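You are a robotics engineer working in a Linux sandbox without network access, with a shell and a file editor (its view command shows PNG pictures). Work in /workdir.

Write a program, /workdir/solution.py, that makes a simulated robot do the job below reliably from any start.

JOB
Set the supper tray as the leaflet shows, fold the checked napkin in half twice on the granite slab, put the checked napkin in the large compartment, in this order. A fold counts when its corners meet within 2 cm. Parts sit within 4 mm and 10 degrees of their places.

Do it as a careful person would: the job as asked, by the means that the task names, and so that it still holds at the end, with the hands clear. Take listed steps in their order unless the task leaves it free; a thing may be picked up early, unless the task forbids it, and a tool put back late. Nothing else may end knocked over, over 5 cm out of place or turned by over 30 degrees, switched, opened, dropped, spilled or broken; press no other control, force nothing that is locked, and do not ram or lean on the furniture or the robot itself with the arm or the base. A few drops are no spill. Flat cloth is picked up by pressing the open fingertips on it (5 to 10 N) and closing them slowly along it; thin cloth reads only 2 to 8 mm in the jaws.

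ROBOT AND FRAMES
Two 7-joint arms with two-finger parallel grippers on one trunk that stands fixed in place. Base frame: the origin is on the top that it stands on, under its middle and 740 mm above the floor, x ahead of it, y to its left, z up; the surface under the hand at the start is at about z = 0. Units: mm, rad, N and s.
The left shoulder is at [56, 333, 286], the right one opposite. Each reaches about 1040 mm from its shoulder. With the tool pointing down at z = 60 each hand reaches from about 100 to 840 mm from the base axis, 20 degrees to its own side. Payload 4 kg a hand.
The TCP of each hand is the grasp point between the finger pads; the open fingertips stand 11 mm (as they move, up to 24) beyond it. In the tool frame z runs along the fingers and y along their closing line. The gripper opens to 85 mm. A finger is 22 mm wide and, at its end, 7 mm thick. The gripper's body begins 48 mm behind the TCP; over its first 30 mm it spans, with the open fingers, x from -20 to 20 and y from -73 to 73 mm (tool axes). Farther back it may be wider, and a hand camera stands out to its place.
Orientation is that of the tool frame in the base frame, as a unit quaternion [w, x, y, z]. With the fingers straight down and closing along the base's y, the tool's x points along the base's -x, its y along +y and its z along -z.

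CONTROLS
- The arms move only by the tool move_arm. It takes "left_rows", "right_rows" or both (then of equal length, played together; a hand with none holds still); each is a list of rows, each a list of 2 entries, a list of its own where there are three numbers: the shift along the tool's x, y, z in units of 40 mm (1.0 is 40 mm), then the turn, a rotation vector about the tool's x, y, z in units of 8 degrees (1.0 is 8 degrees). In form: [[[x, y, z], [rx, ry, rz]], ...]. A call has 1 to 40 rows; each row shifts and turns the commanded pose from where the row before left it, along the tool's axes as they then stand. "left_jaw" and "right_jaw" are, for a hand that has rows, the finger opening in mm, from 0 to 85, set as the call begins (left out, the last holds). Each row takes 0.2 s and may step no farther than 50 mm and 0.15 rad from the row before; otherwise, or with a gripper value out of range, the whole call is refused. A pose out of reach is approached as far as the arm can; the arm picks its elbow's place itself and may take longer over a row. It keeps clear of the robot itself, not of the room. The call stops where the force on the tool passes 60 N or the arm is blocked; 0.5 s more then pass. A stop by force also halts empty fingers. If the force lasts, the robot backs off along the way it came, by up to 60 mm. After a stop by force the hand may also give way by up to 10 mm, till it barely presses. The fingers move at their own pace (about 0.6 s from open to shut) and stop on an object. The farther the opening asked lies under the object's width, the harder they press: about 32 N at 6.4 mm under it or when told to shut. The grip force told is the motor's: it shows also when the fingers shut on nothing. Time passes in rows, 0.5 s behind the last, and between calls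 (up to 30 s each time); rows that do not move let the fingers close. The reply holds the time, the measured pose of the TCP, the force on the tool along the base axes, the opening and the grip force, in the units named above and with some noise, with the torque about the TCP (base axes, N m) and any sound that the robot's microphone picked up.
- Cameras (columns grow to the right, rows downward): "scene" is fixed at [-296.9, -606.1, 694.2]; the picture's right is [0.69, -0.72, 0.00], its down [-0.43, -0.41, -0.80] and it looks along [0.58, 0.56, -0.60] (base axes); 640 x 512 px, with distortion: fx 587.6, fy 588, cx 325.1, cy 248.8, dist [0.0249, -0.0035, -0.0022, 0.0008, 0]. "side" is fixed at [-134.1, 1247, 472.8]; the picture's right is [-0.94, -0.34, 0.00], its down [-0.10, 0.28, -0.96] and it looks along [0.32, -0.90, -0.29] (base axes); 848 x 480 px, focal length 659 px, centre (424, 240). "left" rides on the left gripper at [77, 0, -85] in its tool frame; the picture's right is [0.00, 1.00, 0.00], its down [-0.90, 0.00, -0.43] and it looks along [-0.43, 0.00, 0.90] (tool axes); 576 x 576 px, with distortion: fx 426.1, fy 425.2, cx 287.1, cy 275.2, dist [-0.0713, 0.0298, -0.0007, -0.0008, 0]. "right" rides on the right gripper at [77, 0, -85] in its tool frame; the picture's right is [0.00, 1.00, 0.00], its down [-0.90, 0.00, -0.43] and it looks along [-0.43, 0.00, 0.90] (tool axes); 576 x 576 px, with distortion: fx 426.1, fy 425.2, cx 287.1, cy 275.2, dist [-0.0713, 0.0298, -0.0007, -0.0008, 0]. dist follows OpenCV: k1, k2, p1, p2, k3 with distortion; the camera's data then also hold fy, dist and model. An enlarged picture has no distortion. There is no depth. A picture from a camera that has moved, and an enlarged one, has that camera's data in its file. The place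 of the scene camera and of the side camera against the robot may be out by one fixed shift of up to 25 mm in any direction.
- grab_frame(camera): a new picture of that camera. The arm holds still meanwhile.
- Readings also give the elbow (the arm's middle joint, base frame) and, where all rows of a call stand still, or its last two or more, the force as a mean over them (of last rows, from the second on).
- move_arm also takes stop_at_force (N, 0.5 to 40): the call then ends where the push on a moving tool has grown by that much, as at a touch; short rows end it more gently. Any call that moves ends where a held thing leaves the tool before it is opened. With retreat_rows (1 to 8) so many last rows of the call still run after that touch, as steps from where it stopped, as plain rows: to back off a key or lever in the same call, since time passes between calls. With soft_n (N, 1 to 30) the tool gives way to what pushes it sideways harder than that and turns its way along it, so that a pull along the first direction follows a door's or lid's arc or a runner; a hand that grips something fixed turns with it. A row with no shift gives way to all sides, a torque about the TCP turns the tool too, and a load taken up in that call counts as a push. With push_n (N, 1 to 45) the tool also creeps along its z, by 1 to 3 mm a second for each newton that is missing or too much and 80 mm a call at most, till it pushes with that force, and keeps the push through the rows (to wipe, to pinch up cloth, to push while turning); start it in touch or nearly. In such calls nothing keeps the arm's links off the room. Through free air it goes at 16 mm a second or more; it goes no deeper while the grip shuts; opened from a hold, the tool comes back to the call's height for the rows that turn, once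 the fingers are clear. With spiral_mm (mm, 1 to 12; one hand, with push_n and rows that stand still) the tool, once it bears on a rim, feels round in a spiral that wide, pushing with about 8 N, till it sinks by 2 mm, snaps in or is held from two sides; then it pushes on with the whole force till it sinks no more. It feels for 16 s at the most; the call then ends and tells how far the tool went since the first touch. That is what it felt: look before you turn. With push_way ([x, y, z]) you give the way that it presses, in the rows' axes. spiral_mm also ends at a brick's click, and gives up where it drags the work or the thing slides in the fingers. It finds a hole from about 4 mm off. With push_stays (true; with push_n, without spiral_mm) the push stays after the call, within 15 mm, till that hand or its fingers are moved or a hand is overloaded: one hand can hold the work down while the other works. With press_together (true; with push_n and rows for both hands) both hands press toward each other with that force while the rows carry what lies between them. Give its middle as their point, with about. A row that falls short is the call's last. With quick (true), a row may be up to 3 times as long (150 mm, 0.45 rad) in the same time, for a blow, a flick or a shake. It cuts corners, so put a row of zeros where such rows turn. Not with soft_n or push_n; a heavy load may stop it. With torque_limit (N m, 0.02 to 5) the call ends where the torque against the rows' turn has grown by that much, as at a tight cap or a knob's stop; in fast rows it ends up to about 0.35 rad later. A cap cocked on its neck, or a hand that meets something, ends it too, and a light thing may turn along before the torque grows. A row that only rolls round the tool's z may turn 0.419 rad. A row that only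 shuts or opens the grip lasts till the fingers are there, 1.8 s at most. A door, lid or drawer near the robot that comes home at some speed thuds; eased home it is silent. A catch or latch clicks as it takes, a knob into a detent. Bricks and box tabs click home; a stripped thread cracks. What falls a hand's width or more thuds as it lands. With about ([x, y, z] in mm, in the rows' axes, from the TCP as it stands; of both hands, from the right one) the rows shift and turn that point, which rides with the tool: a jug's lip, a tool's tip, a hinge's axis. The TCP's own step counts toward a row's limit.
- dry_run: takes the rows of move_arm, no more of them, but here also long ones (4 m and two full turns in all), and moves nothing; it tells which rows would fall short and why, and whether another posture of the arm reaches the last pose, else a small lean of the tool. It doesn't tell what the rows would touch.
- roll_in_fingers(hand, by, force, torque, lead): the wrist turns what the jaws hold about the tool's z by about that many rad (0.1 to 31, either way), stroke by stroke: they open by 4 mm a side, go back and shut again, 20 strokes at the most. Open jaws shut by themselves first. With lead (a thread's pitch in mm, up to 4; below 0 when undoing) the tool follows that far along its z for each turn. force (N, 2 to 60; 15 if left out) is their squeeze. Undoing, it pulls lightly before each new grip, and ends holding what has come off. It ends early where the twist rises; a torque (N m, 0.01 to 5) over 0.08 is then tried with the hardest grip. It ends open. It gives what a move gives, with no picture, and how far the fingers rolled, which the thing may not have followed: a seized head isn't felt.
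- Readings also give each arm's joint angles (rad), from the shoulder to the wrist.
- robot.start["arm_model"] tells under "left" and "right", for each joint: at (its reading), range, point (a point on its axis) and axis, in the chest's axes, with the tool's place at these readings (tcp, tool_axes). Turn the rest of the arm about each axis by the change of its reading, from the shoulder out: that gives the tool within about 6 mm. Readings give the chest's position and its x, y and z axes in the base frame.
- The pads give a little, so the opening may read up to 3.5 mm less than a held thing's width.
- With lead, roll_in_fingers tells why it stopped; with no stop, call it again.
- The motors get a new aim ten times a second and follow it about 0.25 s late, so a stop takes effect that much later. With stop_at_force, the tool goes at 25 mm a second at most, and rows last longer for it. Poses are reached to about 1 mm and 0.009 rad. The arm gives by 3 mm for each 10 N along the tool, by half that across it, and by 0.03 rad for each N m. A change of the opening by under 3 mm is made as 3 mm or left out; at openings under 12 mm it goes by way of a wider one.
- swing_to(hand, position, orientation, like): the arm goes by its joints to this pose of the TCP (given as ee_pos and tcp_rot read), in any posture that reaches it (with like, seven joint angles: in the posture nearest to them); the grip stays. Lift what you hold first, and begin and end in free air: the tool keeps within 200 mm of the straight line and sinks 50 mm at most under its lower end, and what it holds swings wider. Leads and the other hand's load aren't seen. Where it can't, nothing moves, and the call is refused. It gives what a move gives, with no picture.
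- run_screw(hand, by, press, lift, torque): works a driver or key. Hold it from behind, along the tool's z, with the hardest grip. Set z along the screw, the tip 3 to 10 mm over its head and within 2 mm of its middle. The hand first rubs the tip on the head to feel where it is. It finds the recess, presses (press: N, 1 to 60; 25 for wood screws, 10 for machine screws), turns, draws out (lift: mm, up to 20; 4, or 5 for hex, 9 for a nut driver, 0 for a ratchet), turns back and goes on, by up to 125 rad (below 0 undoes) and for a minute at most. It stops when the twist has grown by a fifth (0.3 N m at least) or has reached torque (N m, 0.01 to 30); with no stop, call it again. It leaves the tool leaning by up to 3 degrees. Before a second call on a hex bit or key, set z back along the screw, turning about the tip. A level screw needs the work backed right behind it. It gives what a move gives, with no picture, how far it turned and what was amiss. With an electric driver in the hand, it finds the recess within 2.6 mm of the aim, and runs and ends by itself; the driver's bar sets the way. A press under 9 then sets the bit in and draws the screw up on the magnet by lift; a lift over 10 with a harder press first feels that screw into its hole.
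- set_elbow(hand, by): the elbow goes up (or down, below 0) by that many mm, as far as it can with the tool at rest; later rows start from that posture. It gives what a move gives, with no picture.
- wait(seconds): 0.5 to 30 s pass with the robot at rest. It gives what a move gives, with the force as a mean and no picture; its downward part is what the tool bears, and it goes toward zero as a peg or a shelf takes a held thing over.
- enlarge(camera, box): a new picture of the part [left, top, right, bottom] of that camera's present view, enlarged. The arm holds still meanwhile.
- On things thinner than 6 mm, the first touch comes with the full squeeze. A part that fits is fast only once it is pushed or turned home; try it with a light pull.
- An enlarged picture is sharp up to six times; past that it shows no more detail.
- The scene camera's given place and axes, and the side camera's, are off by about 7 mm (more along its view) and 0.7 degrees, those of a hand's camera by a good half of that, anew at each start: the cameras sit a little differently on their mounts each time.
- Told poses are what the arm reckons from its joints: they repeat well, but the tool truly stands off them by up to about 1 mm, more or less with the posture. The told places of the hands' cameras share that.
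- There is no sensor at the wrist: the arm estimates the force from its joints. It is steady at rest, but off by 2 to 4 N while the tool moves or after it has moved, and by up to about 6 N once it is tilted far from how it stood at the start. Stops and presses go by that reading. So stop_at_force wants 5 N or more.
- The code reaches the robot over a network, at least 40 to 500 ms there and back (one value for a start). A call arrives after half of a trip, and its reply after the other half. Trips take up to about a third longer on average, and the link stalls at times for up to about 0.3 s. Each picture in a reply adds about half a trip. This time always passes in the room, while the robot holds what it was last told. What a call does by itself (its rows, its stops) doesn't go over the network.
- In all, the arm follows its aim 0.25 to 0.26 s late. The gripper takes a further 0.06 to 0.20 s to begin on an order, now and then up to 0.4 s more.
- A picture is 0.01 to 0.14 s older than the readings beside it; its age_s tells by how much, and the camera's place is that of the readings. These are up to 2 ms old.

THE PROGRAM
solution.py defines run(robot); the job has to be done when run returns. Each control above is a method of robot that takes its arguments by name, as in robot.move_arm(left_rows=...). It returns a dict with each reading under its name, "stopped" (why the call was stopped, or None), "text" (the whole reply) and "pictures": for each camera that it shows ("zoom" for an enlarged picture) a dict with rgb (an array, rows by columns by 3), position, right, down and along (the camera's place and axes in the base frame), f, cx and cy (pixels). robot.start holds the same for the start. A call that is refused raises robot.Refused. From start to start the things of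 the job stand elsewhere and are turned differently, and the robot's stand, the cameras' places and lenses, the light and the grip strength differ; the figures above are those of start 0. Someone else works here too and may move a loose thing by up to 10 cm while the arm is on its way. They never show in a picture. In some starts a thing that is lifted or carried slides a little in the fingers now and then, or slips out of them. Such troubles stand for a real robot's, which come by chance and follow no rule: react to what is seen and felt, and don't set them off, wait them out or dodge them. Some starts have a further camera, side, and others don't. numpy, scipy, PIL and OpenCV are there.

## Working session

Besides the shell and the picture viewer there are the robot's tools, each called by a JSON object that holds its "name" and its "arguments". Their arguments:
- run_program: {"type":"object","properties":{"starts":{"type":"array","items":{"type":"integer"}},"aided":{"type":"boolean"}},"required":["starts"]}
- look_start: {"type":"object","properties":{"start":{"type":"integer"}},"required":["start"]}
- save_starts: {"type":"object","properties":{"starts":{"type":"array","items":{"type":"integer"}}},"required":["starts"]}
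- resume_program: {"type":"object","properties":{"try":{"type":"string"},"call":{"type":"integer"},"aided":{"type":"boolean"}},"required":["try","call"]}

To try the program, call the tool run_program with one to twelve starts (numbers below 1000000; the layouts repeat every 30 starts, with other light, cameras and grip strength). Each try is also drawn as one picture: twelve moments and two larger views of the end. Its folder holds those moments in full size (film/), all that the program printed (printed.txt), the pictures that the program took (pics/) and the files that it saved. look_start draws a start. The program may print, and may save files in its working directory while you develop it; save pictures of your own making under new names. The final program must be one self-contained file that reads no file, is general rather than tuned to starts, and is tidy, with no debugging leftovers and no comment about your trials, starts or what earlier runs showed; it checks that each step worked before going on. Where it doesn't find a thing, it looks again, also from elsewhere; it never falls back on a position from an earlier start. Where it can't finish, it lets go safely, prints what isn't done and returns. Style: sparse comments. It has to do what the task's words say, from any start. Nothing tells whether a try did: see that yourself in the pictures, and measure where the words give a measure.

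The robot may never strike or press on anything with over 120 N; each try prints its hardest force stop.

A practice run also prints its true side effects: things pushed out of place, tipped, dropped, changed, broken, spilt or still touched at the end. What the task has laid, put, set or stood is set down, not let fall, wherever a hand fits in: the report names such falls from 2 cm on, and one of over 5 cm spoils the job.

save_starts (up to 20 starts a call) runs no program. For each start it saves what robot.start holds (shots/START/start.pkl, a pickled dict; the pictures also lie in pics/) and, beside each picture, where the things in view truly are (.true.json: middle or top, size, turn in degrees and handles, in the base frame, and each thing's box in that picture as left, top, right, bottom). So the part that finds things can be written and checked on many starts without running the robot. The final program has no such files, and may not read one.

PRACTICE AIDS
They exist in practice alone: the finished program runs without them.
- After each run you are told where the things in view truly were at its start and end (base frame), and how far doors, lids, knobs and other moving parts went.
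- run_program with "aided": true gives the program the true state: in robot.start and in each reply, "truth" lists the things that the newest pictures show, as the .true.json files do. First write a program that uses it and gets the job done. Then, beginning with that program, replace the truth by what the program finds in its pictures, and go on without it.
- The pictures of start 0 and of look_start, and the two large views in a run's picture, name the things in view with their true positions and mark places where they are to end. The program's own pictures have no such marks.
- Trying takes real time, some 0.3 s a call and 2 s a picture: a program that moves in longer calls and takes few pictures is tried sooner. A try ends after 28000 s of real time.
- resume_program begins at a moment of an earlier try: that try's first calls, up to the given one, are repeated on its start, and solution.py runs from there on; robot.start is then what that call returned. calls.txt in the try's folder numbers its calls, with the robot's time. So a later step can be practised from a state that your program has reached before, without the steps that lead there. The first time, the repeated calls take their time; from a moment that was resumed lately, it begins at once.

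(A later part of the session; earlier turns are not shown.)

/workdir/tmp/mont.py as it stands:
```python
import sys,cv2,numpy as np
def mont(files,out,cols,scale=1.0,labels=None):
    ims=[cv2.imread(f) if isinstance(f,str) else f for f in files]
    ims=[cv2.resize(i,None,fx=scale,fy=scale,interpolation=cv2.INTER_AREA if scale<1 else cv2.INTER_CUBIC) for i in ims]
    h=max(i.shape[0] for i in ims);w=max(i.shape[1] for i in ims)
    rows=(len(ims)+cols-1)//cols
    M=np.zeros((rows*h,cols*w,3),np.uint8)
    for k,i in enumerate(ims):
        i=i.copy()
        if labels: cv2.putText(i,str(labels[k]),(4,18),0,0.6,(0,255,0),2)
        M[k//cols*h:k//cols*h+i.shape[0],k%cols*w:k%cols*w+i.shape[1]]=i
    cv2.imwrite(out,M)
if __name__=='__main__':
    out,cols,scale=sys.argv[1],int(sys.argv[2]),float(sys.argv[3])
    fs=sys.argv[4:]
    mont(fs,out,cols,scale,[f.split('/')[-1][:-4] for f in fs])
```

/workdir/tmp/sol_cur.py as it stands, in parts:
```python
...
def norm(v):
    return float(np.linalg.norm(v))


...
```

{"name": "run_program", "arguments": {"starts": [101124,101125,101126,101127,101128,101129,101130,101131,101132,101133,101134,101135]}}

```text
start 101124: the program ran to its end; ended at 700 s after 268 calls; force stops 0; side effects: none; picture: runs/079_start101124/film.png
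truly, at the start (base frame, mm): soup cup middle [180.0, 379.0, 34.0], turned -65.0 degrees; soup cup cover middle [355.0, 390.0, 17.0], turned -93.0 degrees; salt pot middle [571.0, 563.0, 27.0], turned -160.0 degrees; pepper pot middle [463.0, 510.0, 27.0], turned -99.0 degrees; relish dish middle [445.0, 420.0, 16.0], turned -85.0 degrees; beech soup spoon middle [277.0, 502.0, 7.0], turned -91.0 degrees; checked napkin middle [371.0, -170.0, 8.0], its own corners [[209.0, 2.0, 9.0], [202.0, -322.0, 9.0], [525.0, -335.0, 9.0], [532.0, -12.0, 9.0]], 100% lying open; granite slab top [371.0, -169.0, 8.0], turned -91.0 degrees; large compartment top [301.0, 232.0, 6.0], turned -91.0 degrees; supper tray middle [357.0, 201.0, 9.0], turned -91.0 degrees; leaflet middle [646.0, 247.0, 133.0], turned -91.0 degrees; empanada middle [422.0, 695.0, 23.0], turned -88.0 degrees; empanada middle [340.0, 696.0, 23.0], turned -97.0 degrees; walnut board middle [340.0, 696.0, 6.0], turned -91.0 degrees; empanada middle [258.0, 698.0, 23.0], turned -86.0 degrees
truly, at the end (base frame, mm): soup cup middle [459.0, 286.0, 40.0], turned -91.0 degrees; soup cup cover middle [458.0, 287.0, 84.0], turned -95.0 degrees; salt pot middle [438.0, 142.0, 33.0], turned 147.0 degrees; pepper pot middle [479.0, 93.0, 33.0], turned 150.0 degrees; relish dish middle [459.0, 205.0, 22.0], turned -117.0 degrees; beech soup spoon middle [290.0, 93.0, 13.0], turned -91.0 degrees; checked napkin middle [290.0, 232.0, 10.0], its own corners [[371.0, 155.0, 8.0], [366.0, 155.0, 8.0], [368.0, 156.0, 7.0], [362.0, 160.0, 7.0]], 28% lying open; granite slab top [371.0, -169.0, 8.0], turned -91.0 degrees; large compartment top [296.0, 231.0, 6.0], turned -91.0 degrees; empanada middle [258.0, 698.0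, 23.0], turned -86.0 degrees
truly, parts that move: white pizza box inner wall turns from 90 (shut) to 0 (open) degrees: 0 at the start, 0 to 0 on the way, 0 at the end; white pizza box right front ear turns from 90 (shut) to 0 (open) degrees: -0 at the start, -0 to -0 on the way, -0 at the end; white pizza box wall top turns from 90 (shut) to 0 (open) degrees: -0 at the start, -0 to -0 on the way, -0 at the end; white pizza box left front ear turns from 90 (shut) to 0 (open) degrees: -0 at the start, -0 to -0 on the way, -0 at the end; white pizza box front wall turns from 90 (shut) to 0 (open) degrees: -0 at the start, -0 to -0 on the way, -0 at the end
The tray is set and the folded napkin lies in it.

start 101125: the program ran to its end; ended at 631 s after 227 calls; force stops 0; side effects: none; picture: runs/079_start101125/film.png
truly, at the start (base frame, mm): soup cup middle [203.0, 337.0, 34.0], turned -84.0 degrees; soup cup cover middle [368.0, 368.0, 17.0], turned -76.0 degrees; salt pot middle [494.0, 485.0, 27.0], turned -139.0 degrees; pepper pot middle [557.0, 548.0, 27.0], turned -3.0 degrees; relish dish middle [516.0, 406.0, 16.0], turned -112.0 degrees; beech soup spoon middle [300.0, 466.0, 7.0], turned -80.0 degrees; checked napkin middle [407.0, -205.0, 8.0], its own corners [[244.0, -33.0, 9.0], [237.0, -357.0, 9.0], [560.0, -370.0, 9.0], [567.0, -47.0, 9.0]], 100% lying open; granite slab top [406.0, -205.0, 8.0], turned -91.0 degrees; large compartment top [336.0, 197.0, 6.0], turned -91.0 degrees; empanada middle [293.0, 662.0, 23.0], turned -86.0 degrees; empanada middle [375.0, 661.0, 23.0], turned -97.0 degrees; walnut board middle [375.0, 661.0, 6.0], turned -91.0 degrees; white pizza box inner wall middle [387.0, 799.0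, 2.0], turned to 0.0 degrees (shut 90.0, open 0.0); white pizza box left front ear middle [272.0, 854.0, 2.0], turned to -0.0 degrees (shut 90.0, open 0.0); white pizza box wall top middle [388.0, 826.0, 2.0], turned to -0.0 degrees (shut 90.0, open 0.0); white pizza box front wall middle [388.0, 853.0, 2.0], turned to -0.0 degrees (shut 90.0, open 0.0)
truly, at the end (base frame, mm): soup cup middle [497.0, 252.0, 40.0], turned -114.0 degrees; soup cup cover middle [497.0, 253.0, 84.0], turned -110.0 degrees; salt pot middle [477.0, 107.0, 33.0], turned -91.0 degrees; pepper pot middle [519.0, 60.0, 33.0], turned -92.0 degrees; relish dish middle [497.0, 170.0, 22.0], turned -144.0 degrees; beech soup spoon middle [330.0, 60.0, 13.0], turned -91.0 degrees; checked napkin middle [332.0, 193.0, 10.0], its own corners [[414.0, 114.0, 8.0], [410.0, 113.0, 8.0], [410.0, 117.0, 7.0], [400.0, 125.0, 7.0]], 27% lying open; granite slab top [406.0, -205.0, 8.0], turned -91.0 degrees; large compartment top [336.0, 197.0, 6.0], turned -91.0 degrees
truly, parts that move: white pizza box inner wall turns from 90 (shut) to 0 (open) degrees: 0 at the start, 0 to 0 on the way, 0 at the end; white pizza box left front ear turns from 90 (shut) to 0 (open) degrees: -0 at the start, -0 to -0 on the way, -0 at the end; white pizza box wall top turns from 90 (shut) to 0 (open) degrees: -0 at the start, -0 to -0 on the way, -0 at the end; white pizza box front wall turns from 90 (shut) to 0 (open) degrees: -0 at the start, -0 to -0 on the way, -0 at the end; white pizza box right front ear turns from 90 (shut) to 0 (open) degrees: -0 at the start, -0 to -0 on the way, -0 at the end
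The tray is set and the folded napkin lies in it.

start 101126: the program ran to its end; ended at 519 s after 218 calls; force stops 0; side effects: none; picture: runs/079_start101126/film.png
truly, at the start (base frame, mm): soup cup middle [155.0, -86.0, 34.0], turned -70.0 degrees; soup cup cover middle [416.0, -2.0, 17.0], turned -118.0 degrees; salt pot middle [424.0, 116.0, 27.0], turned -150.0 degrees; pepper pot middle [484.0, 66.0, 27.0], turned -64.0 degrees; relish dish middle [564.0, 147.0, 16.0], turned -78.0 degrees; beech soup spoon middle [161.0, 123.0, 7.0], turned 74.0 degrees; checked napkin middle [371.0, -594.0, 8.0], its own corners [[209.0, -422.0, 9.0], [202.0, -746.0, 9.0], [525.0, -759.0, 9.0], [532.0, -436.0, 9.0]], 100% lying open; granite slab top [371.0, -593.0, 8.0], turned -91.0 degrees; large compartment top [301.0, -192.0, 6.0], turned -91.0 degrees; leaflet middle [646.0, -178.0, 133.0], turned -91.0 degrees; supper tray middle [357.0, -223.0, 9.0], turned -91.0 degrees
truly, at the end (base frame, mm): soup cup middle [465.0, -139.0, 40.0], turned -127.0 degrees; soup cup cover middle [464.0, -138.0, 84.0], turned -147.0 degrees; salt pot middle [443.0, -283.0, 33.0], turned 156.0 degrees; pepper pot middle [484.0, -332.0, 33.0], turned -89.0 degrees; relish dish middle [463.0, -220.0, 22.0], turned -54.0 degrees; beech soup spoon middle [294.0, -330.0, 13.0], turned -91.0 degrees; checked napkin middle [304.0, -199.0, 11.0], its own corners [[227.0, -280.0, 7.0], [233.0, -274.0, 9.0], [229.0, -275.0, 10.0], [235.0, -275.0, 7.0]], 27% lying open; granite slab top [371.0, -593.0, 8.0], turned -91.0 degrees; large compartment top [301.0, -193.0, 6.0], turned -91.0 degrees; white pizza box left back ear middle [241.0, 707.0,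 2.0], turned to 0.0 degrees (shut 90.0, open 0.0)
truly, parts that move: white pizza box left back ear turns from 90 (shut) to 0 (open) degrees: 0 at the start, 0 to 0 on the way, 0 at the end; white pizza box inner wall turns from 90 (shut) to 0 (open) degrees: 0 at the start, 0 to 0 on the way, 0 at the end; white pizza box right front ear turns from 90 (shut) to 0 (open) degrees: -0 at the start, -0 to -0 on the way, -0 at the end; white pizza box wall top turns from 90 (shut) to 0 (open) degrees: -0 at the start, -0 to -0 on the way, -0 at the end; white pizza box left front ear turns from 90 (shut) to 0 (open) degrees: -0 at the start, -0 to -0 on the way, -0 at the end
The tray is set and the folded napkin lies in it.

start 101127: the program ran to its end; ended at 476 s after 202 calls; force stops 0; side effects: none; picture: runs/079_start101127/film.png
truly, at the start (base frame, mm): soup cup middle [150.0, -48.0, 34.0], turned -126.0 degrees; soup cup cover middle [281.0, 2.0, 17.0], turned -60.0 degrees; salt pot middle [512.0, 68.0, 27.0], turned 145.0 degrees; pepper pot middle [445.0, 127.0, 27.0], turned -72.0 degrees; relish dish middle [443.0, -9.0, 16.0], turned -88.0 degrees; beech soup spoon middle [268.0, 99.0, 7.0], turned -68.0 degrees; checked napkin middle [371.0, -594.0, 8.0], its own corners [[209.0, -422.0, 9.0], [202.0, -746.0, 9.0], [525.0, -759.0, 9.0], [532.0, -436.0, 9.0]], 100% lying open; granite slab top [371.0, -593.0, 8.0], turned -91.0 degrees; large compartment top [301.0, -192.0, 6.0], turned -91.0 degrees; leaflet middle [646.0, -178.0, 133.0], turned -91.0 degrees; supper tray middle [357.0, -223.0, 9.0], turned -91.0 degrees; empanada middle [422.0, 271.0, 23.0], turned -88.0 degrees
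truly, at the end (base frame, mm): soup cup middle [467.0, -136.0, 40.0], turned 174.0 degrees; soup cup cover middle [466.0, -137.0, 84.0], turned -90.0 degrees; salt pot middle [442.0, -281.0, 33.0], turned 28.0 degrees; pepper pot middle [483.0, -329.0, 33.0], turned -92.0 degrees; relish dish middle [464.0, -219.0, 22.0], turned -115.0 degrees; beech soup spoon middle [294.0, -325.0, 13.0], turned -91.0 degrees; checked napkin middle [306.0, -193.0, 10.0], its own corners [[225.0, -271.0, 8.0], [234.0, -267.0, 9.0], [228.0, -268.0, 9.0], [232.0, -267.0, 7.0]], 27% lying open; granite slab top [371.0, -593.0, 8.0], turned -91.0 degrees; large compartment top [303.0, -189.0, 6.0], turned -92.0 degrees; white pizza box left back ear middle [241.0, 707.0, 2.0], turned to 0.0 degrees (shut 90.0, open 0.0)
truly, parts that move: white pizza box left back ear turns from 90 (shut) to 0 (open) degrees: 0 at the start, 0 to 0 on the way, 0 at the end; white pizza box inner wall turns from 90 (shut) to 0 (open) degrees: 0 at the start, 0 to 0 on the way, 0 at the end; white pizza box wall top turns from 90 (shut) to 0 (open) degrees: -0 at the start, -0 to -0 on the way, -0 at the end; white pizza box right front ear turns from 90 (shut) to 0 (open) degrees: -0 at the start, -0 to -0 on the way, -0 at the end
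The tray is set and the folded napkin lies in it.

start 101128: the program ran to its end; ended at 523 s after 207 calls; force stops 0; side effects: none; picture: runs/079_start101128/film.png
truly, at the start (base frame, mm): soup cup middle [113.0, -175.0, 34.0], turned 51.0 degrees; soup cup cover middle [316.0, -242.0, 17.0], turned -103.0 degrees; salt pot middle [465.0, -84.0, 27.0], turned 67.0 degrees; pepper pot middle [591.0, -55.0, 27.0], turned -56.0 degrees; relish dish middle [516.0, -141.0, 16.0], turned -36.0 degrees; beech soup spoon middle [335.0, -143.0, 7.0], turned -98.0 degrees; checked napkin middle [371.0, -806.0, 8.0], its own corners [[209.0, -634.0, 9.0], [202.0, -958.0, 9.0], [525.0, -972.0, 9.0], [532.0, -648.0, 9.0]], 100% lying open; granite slab top [371.0, -806.0, 8.0], turned -91.0 degrees; large compartment top [301.0, -404.0, 6.0], turned -91.0 degrees; supper tray middle [357.0, -435.0, 9.0], turned -91.0 degrees; leaflet middle [646.0, -390.0, 133.0], turned -91.0 degrees; empanada middle [422.0, 59.0, 23.0], turned -88.0 degrees; empanada middle [340.0, 60.0, 23.0], turned -97.0 degrees; walnut board middle [340.0, 60.0, 6.0], turned -91.0 degrees; white pizza box right front ear middle [468.0, 249.0, 2.0], turned to -0.0 degrees (shut 90.0, open 0.0); empanada middle [258.0, 61.0, 23.0], turned -86.0 degrees
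truly, at the end (base frame, mm): soup cup middle [462.0, -349.0, 40.0], turned -32.0 degrees; soup cup cover middle [461.0, -348.0, 84.0], turned -125.0 degrees; salt pot middle [441.0, -496.0, 33.0], turned 27.0 degrees; pepper pot middle [483.0, -543.0, 33.0], turned -90.0 degrees; relish dish middle [461.0, -432.0, 22.0], turned -86.0 degrees; beech soup spoon middle [294.0, -543.0, 13.0], turned -91.0 degrees; checked napkin middle [304.0, -411.0, 10.0], its own corners [[229.0, -492.0, 8.0], [235.0, -489.0, 9.0], [228.0, -488.0, 8.0], [232.0, -487.0, 7.0]], 27% lying open; granite slab top [371.0, -806.0, 8.0], turned -91.0 degrees; large compartment top [300.0, -405.0, 6.0], turned -91.0 degrees
truly, parts that move: white pizza box right front ear turns from 90 (shut) to 0 (open) degrees: -0 at the start, -0 to -0 on the way, -0 at the end; white pizza box inner wall turns from 90 (shut) to 0 (open) degrees: 0 at the start, 0 to 0 on the way, 0 at the end; white pizza box wall top turns from 90 (shut) to 0 (open) degrees: -0 at the start, -0 to -0 on the way, -0 at the end; white pizza box left front ear turns from 90 (shut) to 0 (open) degrees: -0 at the start, -0 to -0 on the way, -0 at the end
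The tray is set and the folded napkin lies in it.

start 101129: the program ran to its end; ended at 535 s after 203 calls; force stops 0; side effects: none; picture: runs/079_start101129/film.png
truly, at the start (base frame, mm): soup cup middle [127.0, -50.0, 34.0], turned 131.0 degrees; soup cup cover middle [329.0, -22.0, 17.0], turned -113.0 degrees; salt pot middle [476.0, 150.0, 27.0], turned -15.0 degrees; pepper pot middle [515.0, 68.0, 27.0], turned -171.0 degrees; relish dish middle [463.0, 7.0, 16.0], turned -72.0 degrees; beech soup spoon middle [155.0, 129.0, 7.0], turned 31.0 degrees; checked napkin middle [371.0, -594.0, 8.0], its own corners [[209.0, -422.0, 9.0], [202.0, -746.0, 9.0], [525.0, -759.0, 9.0], [532.0, -436.0, 9.0]], 100% lying open; granite slab top [371.0, -593.0, 8.0], turned -91.0 degrees; large compartment top [301.0, -192.0, 6.0], turned -91.0 degrees; leaflet middle [646.0, -178.0, 133.0], turned -91.0 degrees; supper tray middle [357.0, -223.0, 9.0], turned -91.0 degrees
truly, at the end (base frame, mm): soup cup middle [464.0, -137.0, 40.0], turned 73.0 degrees; soup cup cover middle [464.0, -137.0, 84.0], turned -142.0 degrees; salt pot middle [442.0, -282.0, 33.0], turned -91.0 degrees; pepper pot middle [483.0, -330.0, 33.0], turned 150.0 degrees; relish dish middle [462.0, -219.0, 22.0], turned -96.0 degrees; beech soup spoon middle [295.0, -329.0, 13.0], turned -91.0 degrees; checked napkin middle [301.0, -198.0, 11.0], its own corners [[226.0, -282.0, 8.0], [237.0, -278.0, 9.0], [229.0, -274.0, 9.0], [235.0, -279.0, 7.0]], 28% lying open; granite slab top [371.0, -593.0, 8.0], turned -91.0 degrees; large compartment top [301.0, -192.0, 6.0], turned -91.0 degrees
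truly, parts that move: white pizza box inner wall turns from 90 (shut) to 0 (open) degrees: 0 at the start, 0 to 0 on the way, 0 at the end; white pizza box right front ear turns from 90 (shut) to 0 (open) degrees: -0 at the start, -0 to -0 on the way, -0 at the end; white pizza box wall top turns from 90 (shut) to 0 (open) degrees: -0 at the start, -0 to -0 on the way, -0 at the end; white pizza box left front ear turns from 90 (shut) to 0 (open) degrees: -0 at the start, -0 to -0 on the way, -0 at the end
The tray is set and the folded napkin lies in it.

start 101130: the program ran to its end; ended at 507 s after 225 calls; force stops 0; side effects: none; picture: runs/079_start101130/film.png
truly, at the start (base frame, mm): soup cup middle [277.0, 378.0, 34.0], turned -109.0 degrees; soup cup cover middle [344.0, 318.0, 17.0], turned -93.0 degrees; salt pot middle [447.0, 454.0, 27.0], turned 125.0 degrees; pepper pot middle [530.0, 531.0, 27.0], turned -140.0 degrees; relish dish middle [460.0, 334.0, 16.0], turned -91.0 degrees; beech soup spoon middle [193.0, 418.0, 7.0], turned -59.0 degrees; checked napkin middle [371.0, -241.0, 8.0], its own corners [[209.0, -69.0, 9.0], [202.0, -392.0, 9.0], [525.0, -406.0, 9.0], [532.0, -82.0, 9.0]], 100% lying open; granite slab top [371.0, -240.0, 8.0], turned -91.0 degrees; large compartment top [301.0, 161.0, 6.0], turned -91.0 degrees; leaflet middle [646.0, 176.0, 133.0], turned -91.0 degrees; supper tray middle [357.0, 130.0, 9.0], turned -91.0 degrees; empanada middle [422.0, 624.0, 23.0], turned -88.0 degrees; empanada middle [340.0, 626.0, 23.0], turned -97.0 degrees; walnut board middle [340.0, 626.0, 6.0], turned -91.0 degrees
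truly, at the end (base frame, mm): soup cup middle [463.0, 218.0, 40.0], turned -141.0 degrees; soup cup cover middle [464.0, 218.0, 84.0], turned -97.0 degrees; salt pot middle [442.0, 72.0, 33.0], turned 29.0 degrees; pepper pot middle [484.0, 24.0, 33.0], turned 148.0 degrees; relish dish middle [462.0, 133.0, 22.0], turned -127.0 degrees; beech soup spoon middle [295.0, 24.0, 13.0], turned -91.0 degrees; checked napkin middle [295.0, 165.0, 10.0], its own corners [[377.0, 85.0, 8.0], [372.0, 87.0, 8.0], [373.0, 89.0, 7.0], [365.0, 93.0, 7.0]], 27% lying open; granite slab top [371.0, -240.0, 8.0], turned -91.0 degrees; large compartment top [301.0, 161.0, 6.0], turned -91.0 degrees
The tray is set and the folded napkin lies in it.

start 101131: the program ran to its end; ended at 525 s after 237 calls; force stops 0; side effects: none; picture: runs/079_start101131/film.png
truly, at the start (base frame, mm): soup cup middle [119.0, -215.0, 34.0], turned -61.0 degrees; soup cup cover middle [304.0, -238.0, 17.0], turned -103.0 degrees; salt pot middle [503.0, -54.0, 27.0], turned 155.0 degrees; pepper pot middle [505.0, -152.0, 27.0], turned -71.0 degrees; relish dish middle [434.0, -202.0, 16.0], turned -82.0 degrees; beech soup spoon middle [233.0, -122.0, 7.0], turned -121.0 degrees; checked napkin middle [371.0, -806.0, 8.0], its own corners [[209.0, -634.0, 9.0], [202.0, -958.0, 9.0], [525.0, -972.0, 9.0], [532.0, -648.0, 9.0]], 100% lying open; granite slab top [371.0, -806.0, 8.0], turned -91.0 degrees; large compartment top [301.0, -404.0, 6.0], turned -91.0 degrees; empanada middle [422.0, 59.0, 23.0], turned -88.0 degrees; empanada middle [340.0, 60.0, 23.0], turned -97.0 degrees; walnut board middle [340.0, 60.0, 6.0], turned -91.0 degrees; supper tray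 middle [357.0, -435.0, 9.0], turned -91.0 degrees; leaflet middle [646.0, -390.0, 133.0], turned -91.0 degrees; white pizza box right front ear middle [468.0, 249.0, 2.0], turned to -0.0 degrees (shut 90.0, open 0.0); empanada middle [258.0, 61.0, 23.0], turned -86.0 degrees
truly, at the end (base frame, mm): soup cup middle [462.0, -349.0, 40.0], turned -113.0 degrees; soup cup cover middle [462.0, -349.0, 84.0], turned -131.0 degrees; salt pot middle [441.0, -496.0, 33.0], turned 149.0 degrees; pepper pot middle [483.0, -542.0, 33.0], turned -90.0 degrees; relish dish middle [461.0, -432.0, 22.0], turned -76.0 degrees; beech soup spoon middle [296.0, -542.0, 13.0], turned -90.0 degrees; checked napkin middle [306.0, -402.0, 10.0], its own corners [[228.0, -484.0, 7.0], [288.0, -422.0, 8.0], [229.0, -478.0, 8.0], [247.0, -481.0, 7.0]], 27% lying open; granite slab top [371.0, -806.0, 8.0], turned -91.0 degrees; large compartment top [300.0, -405.0, 6.0], turned -91.0 degrees
truly, parts that move: white pizza box right front ear turns from 90 (shut) to 0 (open) degrees: -0 at the start, -0 to -0 on the way, -0 at the end; white pizza box inner wall turns from 90 (shut) to 0 (open) degrees: 0 at the start, 0 to 0 on the way, 0 at the end; white pizza box wall top turns from 90 (shut) to 0 (open) degrees: -0 at the start, -0 to -0 on the way, -0 at the end
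The tray is set and the folded napkin lies in it.

start 101132: the program ran to its end; ended at 518 s after 219 calls; force stops 0; side effects: none; picture: runs/079_start101132/film.png
truly, at the start (base frame, mm): soup cup middle [270.0, 428.0, 34.0], turned -118.0 degrees; soup cup cover middle [388.0, 401.0, 17.0], turned -88.0 degrees; salt pot middle [488.0, 572.0, 27.0], turned 119.0 degrees; pepper pot middle [584.0, 579.0, 27.0], turned -162.0 degrees; relish dish middle [500.0, 486.0, 16.0], turned -52.0 degrees; beech soup spoon middle [170.0, 454.0, 7.0], turned -52.0 degrees; checked napkin middle [371.0, -170.0, 8.0], its own corners [[209.0, 2.0, 9.0], [202.0, -322.0, 9.0], [525.0, -335.0, 9.0], [532.0, -12.0, 9.0]], 100% lying open; granite slab top [371.0, -169.0, 8.0], turned -91.0 degrees; large compartment top [301.0, 232.0, 6.0], turned -91.0 degrees; empanada middle [422.0, 695.0, 23.0], turned -88.0 degrees; leaflet middle [646.0, 247.0, 133.0], turned -91.0 degrees; supper tray middle [357.0, 201.0, 9.0], turned -91.0 degrees; empanada middle [340.0, 696.0, 23.0], turned -97.0 degrees; walnut board middle [340.0, 696.0, 6.0], turned -91.0 degrees; empanada middle [258.0, 698.0, 23.0], turned -86.0 degrees
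truly, at the end (base frame, mm): soup cup middle [461.0, 288.0, 40.0], turned -147.0 degrees; soup cup cover middle [461.0, 289.0, 84.0], turned -116.0 degrees; salt pot middle [442.0, 142.0, 33.0], turned 30.0 degrees; pepper pot middle [483.0, 93.0, 33.0], turned 149.0 degrees; relish dish middle [460.0, 205.0, 22.0], turned -110.0 degrees; beech soup spoon middle [293.0, 95.0, 13.0], turned -90.0 degrees; checked napkin middle [297.0, 235.0, 10.0], its own corners [[376.0, 156.0, 10.0], [368.0, 150.0, 8.0], [373.0, 160.0, 8.0], [370.0, 163.0, 7.0]], 27% lying open; granite slab top [371.0, -169.0, 8.0], turned -91.0 degrees; large compartment top [300.0, 232.0, 6.0], turned -91.0 degrees; empanada middle [258.0, 698.0, 23.0], turned -86.0 degrees
truly, parts that move: white pizza box inner wall turns from 90 (shut) to 0 (open) degrees: 0 at the start, 0 to 0 on the way, 0 at the end; white pizza box wall top turns from 90 (shut) to 0 (open) degrees: -0 at the start, -0 to -0 on the way, -0 at the end; white pizza box right front ear turns from 90 (shut) to 0 (open) degrees: -0 at the start, -0 to -0 on the way, -0 at the end; white pizza box left front ear turns from 90 (shut) to 0 (open) degrees: -0 at the start, -0 to -0 on the way, -0 at the end; white pizza box front wall turns from 90 (shut) to 0 (open) degrees: -0 at the start, -0 to -0 on the way, -0 at the end
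The tray is set and the folded napkin lies in it.

start 101133: the program ran to its end; ended at 510 s after 223 calls; force stops 0; side effects: none; picture: runs/079_start101133/film.png
truly, at the start (base frame, mm): soup cup middle [98.0, -72.0, 34.0], turned -141.0 degrees; soup cup cover middle [260.0, -11.0, 17.0], turned -125.0 degrees; salt pot middle [429.0, 120.0, 27.0], turned 133.0 degrees; pepper pot middle [475.0, 150.0, 27.0], turned -144.0 degrees; relish dish middle [401.0, -43.0, 16.0], turned -117.0 degrees; beech soup spoon middle [228.0, 78.0, 7.0], turned -80.0 degrees; checked napkin middle [371.0, -594.0, 8.0], its own corners [[209.0, -422.0, 9.0], [202.0, -746.0, 9.0], [525.0, -759.0, 9.0], [532.0, -436.0, 9.0]], 100% lying open; granite slab top [371.0, -593.0, 8.0], turned -91.0 degrees; large compartment top [301.0, -192.0, 6.0], turned -91.0 degrees; supper tray middle [357.0, -223.0, 9.0], turned -91.0 degrees; leaflet middle [646.0, -178.0, 133.0], turned -91.0 degrees; empanada middle [422.0, 271.0, 23.0], turned -88.0 degrees; empanada middle [340.0, 272.0, 23.0], turned -97.0 degrees; walnut board middle [340.0, 272.0, 6.0], turned -91.0 degrees; empanada middle [258.0, 273.0, 23.0], turned -86.0 degrees
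truly, at the end (base frame, mm): soup cup middle [464.0, -136.0, 40.0], turned 161.0 degrees; soup cup cover middle [463.0, -137.0, 84.0], turned -175.0 degrees; salt pot middle [441.0, -282.0, 33.0], turned 149.0 degrees; pepper pot middle [483.0, -330.0, 33.0], turned 150.0 degrees; relish dish middle [461.0, -219.0, 22.0], turned -143.0 degrees; beech soup spoon middle [294.0, -328.0, 13.0], turned -91.0 degrees; checked napkin middle [303.0, -197.0, 10.0], its own corners [[234.0, -284.0, 7.0], [235.0, -272.0, 8.0], [226.0, -272.0, 8.0], [230.0, -274.0, 7.0]], 28% lying open; granite slab top [371.0, -593.0, 8.0], turned -91.0 degrees; large compartment top [301.0, -192.0, 6.0], turned -91.0 degrees; white pizza box left back ear middle [241.0, 707.0, 2.0], turned to 0.0 degrees (shut 90.0, open 0.0)
truly, parts that move: white pizza box left back ear turns from 90 (shut) to 0 (open) degrees: 0 at the start, 0 to 0 on the way, 0 at the end; white pizza box inner wall turns from 90 (shut) to 0 (open) degrees: 0 at the start, 0 to 0 on the way, 0 at the end; white pizza box wall top turns from 90 (shut) to 0 (open) degrees: -0 at the start, -0 to -0 on the way, -0 at the end; white pizza box right front ear turns from 90 (shut) to 0 (open) degrees: -0 at the start, -0 to -0 on the way, -0 at the end
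The tray is set and the folded napkin lies in it.

start 101134: the program ran to its end; ended at 425 s after 203 calls; force stops 0; side effects: none; picture: runs/079_start101134/film.png
truly, at the start (base frame, mm): soup cup middle [143.0, 6.0, 34.0], turned -72.0 degrees; soup cup cover middle [373.0, -22.0, 17.0], turned -105.0 degrees; salt pot middle [442.0, 121.0, 27.0], turned -176.0 degrees; pepper pot middle [480.0, 65.0, 27.0], turned 71.0 degrees; relish dish middle [505.0, 169.0, 16.0], turned 58.0 degrees; beech soup spoon middle [283.0, 100.0, 7.0], turned -77.0 degrees; checked napkin middle [371.0, -594.0, 8.0], its own corners [[209.0, -422.0, 9.0], [202.0, -746.0, 9.0], [525.0, -759.0, 9.0], [532.0, -436.0, 9.0]], 100% lying open; granite slab top [371.0, -593.0, 8.0], turned -91.0 degrees; large compartment top [301.0, -192.0, 6.0], turned -91.0 degrees; supper tray middle [357.0, -223.0, 9.0], turned -91.0 degrees; leaflet middle [646.0, -178.0, 133.0], turned -91.0 degrees; empanada middle [422.0, 271.0, 23.0], turned -88.0 degrees; empanada middle [340.0, 272.0, 23.0], turned -97.0 degrees; walnut board middle [340.0, 272.0, 6.0], turned -91.0 degrees; empanada middle [258.0, 273.0, 23.0], turned -86.0 degrees
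truly, at the end (base frame, mm): soup cup middle [462.0, -137.0, 40.0], turned -127.0 degrees; soup cup cover middle [461.0, -137.0, 84.0], turned -108.0 degrees; salt pot middle [442.0, -283.0, 33.0], turned 152.0 degrees; pepper pot middle [483.0, -331.0, 33.0], turned 29.0 degrees; relish dish middle [462.0, -220.0, 22.0], turned 55.0 degrees; beech soup spoon middle [294.0, -329.0, 13.0], turned -91.0 degrees; checked napkin middle [304.0, -196.0, 10.0], its own corners [[228.0, -277.0, 8.0], [236.0, -275.0, 9.0], [227.0, -272.0, 8.0], [232.0, -272.0, 7.0]], 28% lying open; granite slab top [371.0, -593.0, 8.0], turned -91.0 degrees; large compartment top [301.0, -192.0, 6.0], turned -91.0 degrees; white pizza box left back ear middle [241.0, 707.0, 2.0], turned to 0.0 degrees (shut 90.0, open 0.0)
truly, parts that move: white pizza box left back ear turns from 90 (shut) to 0 (open) degrees: 0 at the start, 0 to 0 on the way, 0 at the end; white pizza box inner wall turns from 90 (shut) to 0 (open) degrees: 0 at the start, 0 to 0 on the way, 0 at the end; white pizza box right front ear turns from 90 (shut) to 0 (open) degrees: -0 at the start, -0 to -0 on the way, -0 at the end; white pizza box wall top turns from 90 (shut) to 0 (open) degrees: -0 at the start, -0 to -0 on the way, -0 at the end; white pizza box front wall turns from 90 (shut) to 0 (open) degrees: -0 at the start, -0 to -0 on the way, -0 at the end
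The tray is set and the folded napkin lies in it.

start 101135: the program ran to its end; ended at 492 s after 216 calls; force stops 0; side effects: none; picture: runs/079_start101135/film.png
truly, at the start (base frame, mm): soup cup middle [110.0, -59.0, 34.0], turned 23.0 degrees; soup cup cover middle [252.0, 16.0, 17.0], turned -70.0 degrees; salt pot middle [445.0, 111.0, 27.0], turned 111.0 degrees; pepper pot middle [484.0, 57.0, 27.0], turned -123.0 degrees; relish dish middle [511.0, 169.0, 16.0], turned 139.0 degrees; beech soup spoon middle [249.0, 84.0, 7.0], turned -122.0 degrees; checked napkin middle [371.0, -594.0, 8.0], its own corners [[209.0, -422.0, 9.0], [202.0, -746.0, 9.0], [525.0, -759.0, 9.0], [532.0, -436.0, 9.0]], 100% lying open; granite slab top [371.0, -593.0, 8.0], turned -91.0 degrees; large compartment top [301.0, -192.0, 6.0], turned -91.0 degrees; supper tray middle [357.0, -223.0, 9.0], turned -91.0 degrees; leaflet middle [646.0, -178.0, 133.0], turned -91.0 degrees; empanada middle [422.0, 271.0, 23.0], turned -88.0 degrees; empanada middle [340.0, 272.0, 23.0], turned -97.0 degrees; walnut board middle [340.0, 272.0, 6.0], turned -91.0 degrees; empanada middle [258.0, 273.0, 23.0], turned -86.0 degrees
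truly, at the end (base frame, mm): soup cup middle [464.0, -137.0, 40.0], turned -27.0 degrees; soup cup cover middle [463.0, -137.0, 84.0], turned -85.0 degrees; salt pot middle [441.0, -282.0, 33.0], turned 24.0 degrees; pepper pot middle [484.0, -331.0, 33.0], turned 151.0 degrees; relish dish middle [463.0, -219.0, 22.0], turned 147.0 degrees; beech soup spoon middle [295.0, -329.0, 13.0], turned -91.0 degrees; checked napkin middle [301.0, -197.0, 10.0], its own corners [[223.0, -280.0, 8.0], [234.0, -274.0, 9.0], [231.0, -276.0, 9.0], [229.0, -274.0, 7.0]], 28% lying open; granite slab top [371.0, -593.0, 8.0], turned -91.0 degrees; large compartment top [301.0, -192.0, 6.0], turned -91.0 degrees
truly, parts that move: white pizza box inner wall turns from 90 (shut) to 0 (open) degrees: 0 at the start, 0 to 0 on the way, 0 at the end; white pizza box wall top turns from 90 (shut) to 0 (open) degrees: -0 at the start, -0 to -0 on the way, -0 at the end; white pizza box right front ear turns from 90 (shut) to 0 (open) degrees: -0 at the start, -0 to -0 on the way, -0 at the end
The tray is set and the folded napkin lies in it.
```

```bash
cd /workdir/tmp && cat > ev79.py <<'E'
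import numpy as np, itertools
C={124:[[371,155],[366,155],[368,156],[362,160]],125:[[414,114],[410,113],[410,117],[400,125]],126:[[227,-280],[233,-274],[229,-275],[235,-275]],
127:[[225,-271],[234,-267],[228,-268],[232,-267]],128:[[229,-492],[235,-489],[228,-488],[232,-487]],129:[[226,-282],[237,-278],[229,-274],[235,-279]],
130:[[377,85],[372,87],[373,89],[365,93]],131:[[228,-484],[288,-422],[229,-478],[247,-481]],132:[[376,156],[368,150],[373,160],[370,163]],
133:[[234,-284],[235,-272],[226,-272],[230,-274]],134:[[228,-277],[236,-275],[227,-272],[232,-272]],135:[[223,-280],[234,-274],[231,-276],[229,-274]]}
P={124:([296,231],[459,286],[459,205],[438,142],[479,93],[290,93]),125:([336,197],[497,252],[497,170],[477,107],[519,60],[330,60]),
126:([301,-193],[465,-139],[463,-220],[443,-283],[484,-332],[294,-330]),127:([303,-189],[467,-136],[464,-219],[442,-281],[483,-329],[294,-325]),
128:([300,-405],[462,-349],[461,-432],[441,-496],[483,-543],[294,-543]),129:([301,-192],[464,-137],[462,-219],[442,-282],[483,-330],[295,-329]),
130:([301,161],[463,218],[462,133],[442,72],[484,24],[295,24]),131:([300,-405],[462,-349],[461,-432],[441,-496],[483,-542],[296,-542]),
132:([300,232],[461,288],[460,205],[442,142],[483,93],[293,95]),133:([301,-192],[464,-136],[461,-219],[441,-282],[483,-330],[294,-328]),
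134:([301,-192],[462,-137],[462,-220],[442,-283],[483,-331],[294,-329]),135:([301,-192],[464,-137],[463,-219],[441,-282],[484,-331],[295,-329])}
R=np.array([[106,86],[105,3],[85,-59],[126,-107],[-63,-106]])
for k,c in C.items():
    c=np.array(c,float); p=np.array(P[k],float); m=p[0]+[56,-31]
    print(k, round(max(np.linalg.norm(a-b) for a,b in itertools.combinations(c,2)),1), np.round(np.linalg.norm(p[1:]-m-R,axis=1),1))
E
python ev79.py; python rect.py 079 1 101124 101125 101126 101127 101128 101129 101130 101131 101132 101133 101134 101135
```

```text
124 10.3 [1.  2.8 1.4 1.  1.4]
125 17.8 [1.  1.  0.  1.4 1. ]
126 9.4 [2.2 1.4 1.  1.4 0. ]
127 9.8 [2.8 2.  2.8 2.8 2.2]
128 7.1 [1.  1.  1.  1.  1.4]
129 11.7 [1. 1. 0. 0. 1.]
130 14.4 [2.  0.  1.  1.4 1. ]
131 86.3 [1.  1.  1.  1.4 3. ]
132 13.2 [1.4 1.4 1.  1.4 0. ]
133 14.4 [1.4 1.4 1.  0.  1. ]
134 9.5 [1. 0. 1. 1. 0.]
135 12.5 [1.  1.4 1.  1.4 1. ]
```

View /workdir/tmp/m1.png

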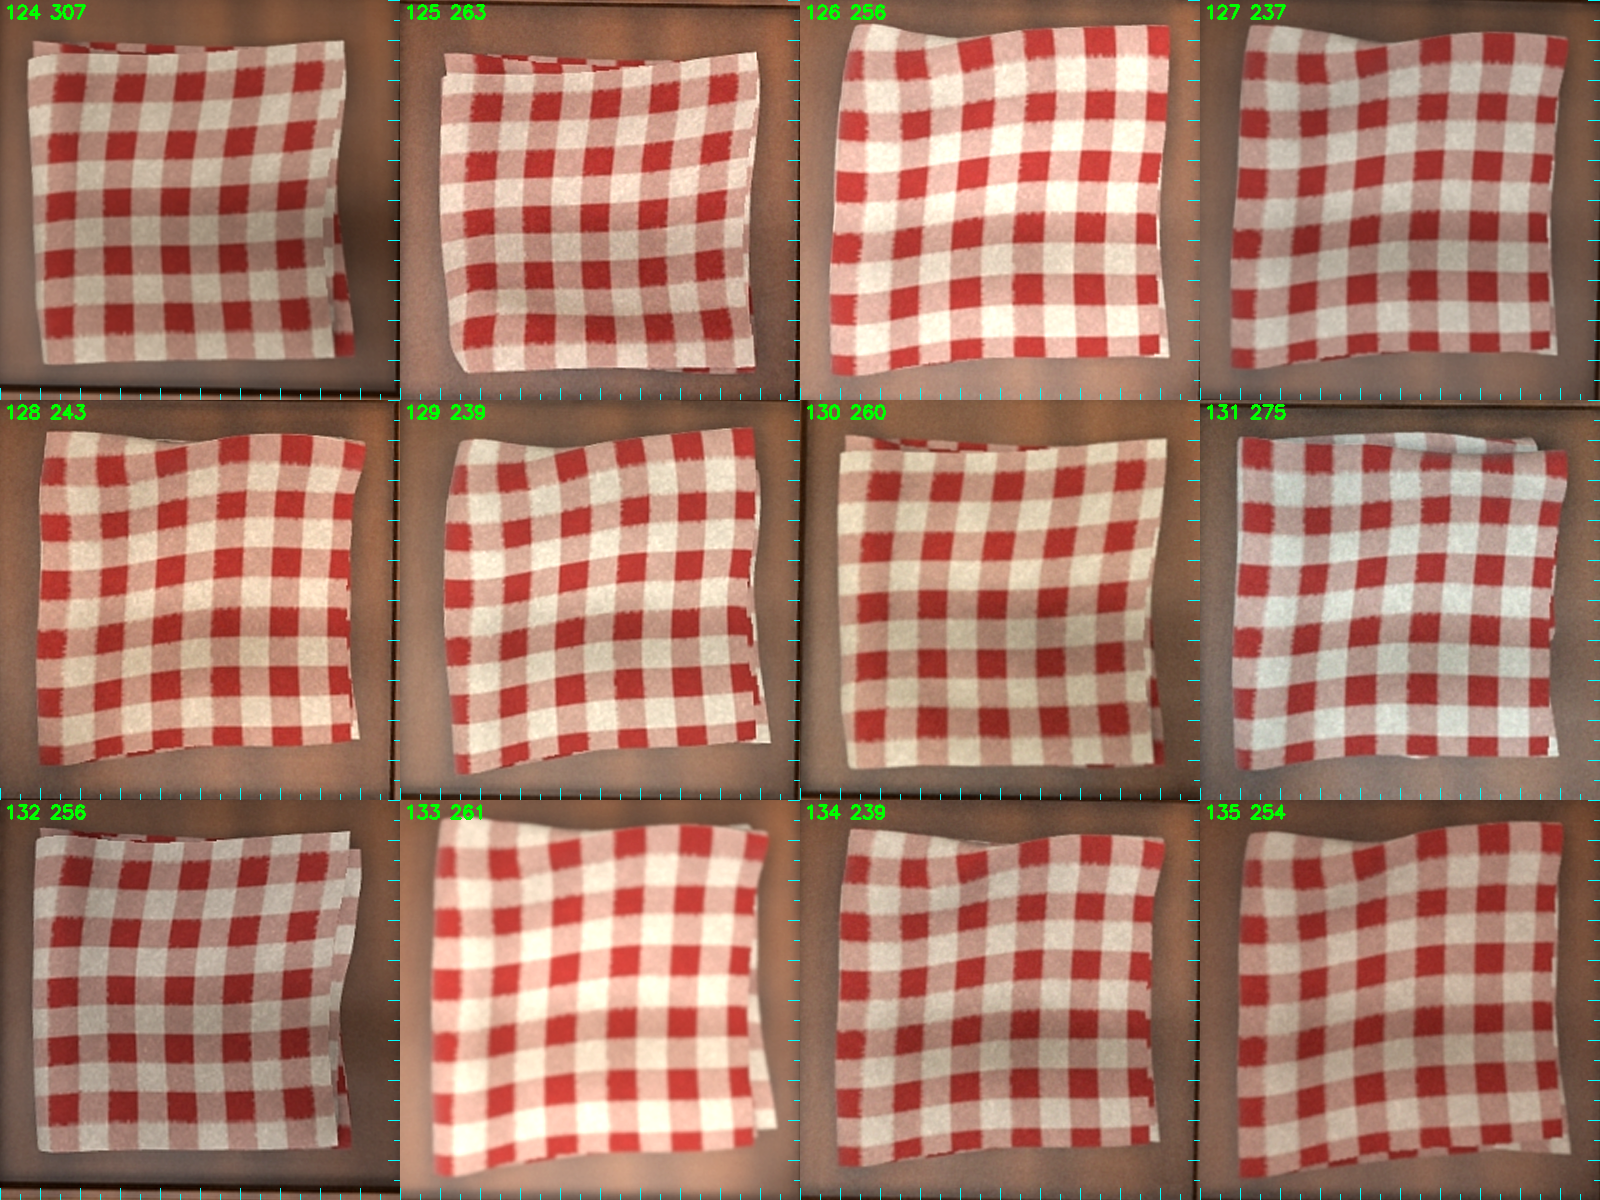

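```bash
cd /workdir && for d in runs/079_start*; do echo "== $d: $(cat $d/printed.txt | tr '\n' '|')"; grep -ci "left the tool\|thud\|slid" $d/calls.txt; done; ls runs/079_start101131/pics | grep png | tr '\n' ' '; cat tmp/pr.py; tail -130 runs/079_start101131/calls.txt | cut -c1-170
```

```text
== runs/079_start101124: The tray is set and the folded napkin lies in it.|
0
== runs/079_start101125: The tray is set and the folded napkin lies in it.|
0
== runs/079_start101126: The tray is set and the folded napkin lies in it.|
0
== runs/079_start101127: The tray is set and the folded napkin lies in it.|
0
== runs/079_start101128: The tray is set and the folded napkin lies in it.|
0
== runs/079_start101129: The tray is set and the folded napkin lies in it.|
0
== runs/079_start101130: The tray is set and the folded napkin lies in it.|
0
== runs/079_start101131: The tray is set and the folded napkin lies in it.|
0
== runs/079_start101132: The tray is set and the folded napkin lies in it.|
0
== runs/079_start101133: The tray is set and the folded napkin lies in it.|
0
== runs/079_start101134: The tray is set and the folded napkin lies in it.|
0
== runs/079_start101135: The tray is set and the folded napkin lies in it.|
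0
000_left.png 000_right.png 000_scene.png 000_side.png 004_left.png 006_left.png 009_left.png 013_right.png 015_right.png 018_right.png 021_right.png 023_right.png 026_right.png 032_right.png 035_right.png 038_right.png 043_right.png 050_right.png 053_right.png 055_right.png 059_right.png 063_right.png 070_right.png 072_right.png 075_right.png 078_right.png 082_right.png 089_right.png 091_right.png 095_right.png 098_right.png 102_right.png 109_right.png 111_right.png 114_right.png 117_right.png 121_right.png 127_right.png 130_right.png 134_right.png 138_right.png 141_right.png 151_right.png 153_right.png 155_right.png 157_right.png 159_right.png 162_right.png 169_right.png 177_right.png 194_right.png 201_right.png 209_right.png 219_right.png 227_right.png 235_right.png 244_right.png 247_right.png 256_right.png 264_right.png 275_right.png import sys,glob,os,cv2
from mont import mont
d=glob.glob('/workdir/runs/%s_start%s'%(sys.argv[1],sys.argv[2]))[0]; a,b=int(sys.argv[3]),int(sys.argv[4])
P=[p for p in sorted(glob.glob(d+'/pics/*.png'),key=lambda p:int(p.split('/')[-1].split('_')[0])) if a<=int(p.split('/')[-1].split('_')[0])<=b]
mont([cv2.resize(cv2.convertScaleAbs(cv2.imread(p),alpha=1.2),(300,300),interpolation=cv2.INTER_AREA) for p in P],'/workdir/tmp/m1.png',6,1,[os.path.basename(p)[:-4] for p in P])
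print(len(P))
108 239.9 s move_arm
109 240.0 s grab_frame
110 240.9 s move_arm
111 243.2 s move_arm
112 243.3 s grab_frame
113 244.6 s move_arm
114 252.0 s move_arm
115 252.1 s grab_frame
116 253.6 s move_arm
117 256.0 s move_arm
118 257.2 s move_arm
119 258.2 s move_arm
120 260.6 s move_arm
121 276.1 s swing_to
122 277.9 s move_arm
123 278.1 s grab_frame
124 281.2 s move_arm
125 281.4 s grab_frame
126 283.3 s move_arm
127 283.4 s grab_frame
128 285.2 s move_arm
129 285.3 s grab_frame
130 287.1 s move_arm
131 287.2 s grab_frame
132 290.8 s move_arm
133 290.9 s grab_frame
134 295.5 s move_arm
135 296.7 s move_arm
136 297.9 s move_arm
137 300.1 s move_arm
138 301.1 s move_arm
139 305.2 s move_arm
140 305.3 s grab_frame
141 309.9 s move_arm
142 311.1 s move_arm
143 312.3 s move_arm
144 313.7 s move_arm
145 314.7 s move_arm
146 318.8 s move_arm
147 318.9 s grab_frame
148 320.9 s move_arm
149 324.2 s swing_to
150 327.1 s move_arm
151 328.8 s move_arm
152 332.0 s move_arm
153 333.2 s move_arm
154 334.2 s move_arm
155 338.2 s move_arm
156 342.6 s move_arm
157 343.8 s move_arm
158 345.1 s move_arm
159 347.1 s move_arm
160 348.1 s move_arm
161 351.2 s move_arm
162 351.3 s grab_frame
163 354.7 s move_arm
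164 355.9 s move_arm
165 357.1 s move_arm
166 359.1 s move_arm
167 360.1 s move_arm
168 363.2 s move_arm
169 363.3 s grab_frame
170 366.8 s move_arm
171 368.0 s move_arm
172 369.2 s move_arm
173 370.6 s move_arm
174 371.6 s move_arm
175 374.7 s move_arm
176 374.8 s grab_frame
177 380.0 s move_arm
178 381.6 s move_arm
179 384.9 s move_arm
180 385.9 s move_arm
181 393.7 s move_arm
182 394.8 s move_arm
183 396.2 s move_arm
184 399.5 s move_arm
185 399.6 s grab_frame
186 402.8 s move_arm
187 404.1 s move_arm
188 405.4 s move_arm
189 409.1 s move_arm
190 410.1 s move_arm
191 414.2 s move_arm
192 414.4 s grab_frame
193 418.9 s move_arm
194 420.2 s move_arm
195 421.4 s move_arm
196 423.4 s move_arm
197 424.5 s move_arm
198 428.7 s move_arm
199 428.9 s grab_frame
200 432.5 s move_arm
201 434.1 s move_arm
202 437.3 s move_arm
203 438.3 s move_arm
204 444.7 s move_arm
205 445.9 s move_arm
206 447.4 s move_arm
207 450.4 s move_arm
208 450.6 s grab_frame
209 453.8 s move_arm
210 453.9 s grab_frame
211 458.4 s move_arm
212 459.6 s move_arm
213 460.8 s move_arm
214 467.1 s move_arm
215 468.1 s move_arm
216 470.4 s move_arm
217 471.9 s swing_to
218 473.4 s move_arm
219 473.5 s grab_frame
220 477.9 s move_arm
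221 479.1 s move_arm
222 480.3 s move_arm
223 482.3 s move_arm
224 483.3 s move_arm
225 486.0 s move_arm
226 486.1 s grab_frame
227 490.8 s move_arm
228 492.5 s move_arm
229 496.9 s move_arm
230 498.1 s move_arm
231 506.7 s move_arm
232 513.5 s move_arm
233 514.7 s move_arm
234 516.1 s move_arm
235 519.2 s move_arm
236 519.4 s grab_frame
237 525.0 s move_arm
```

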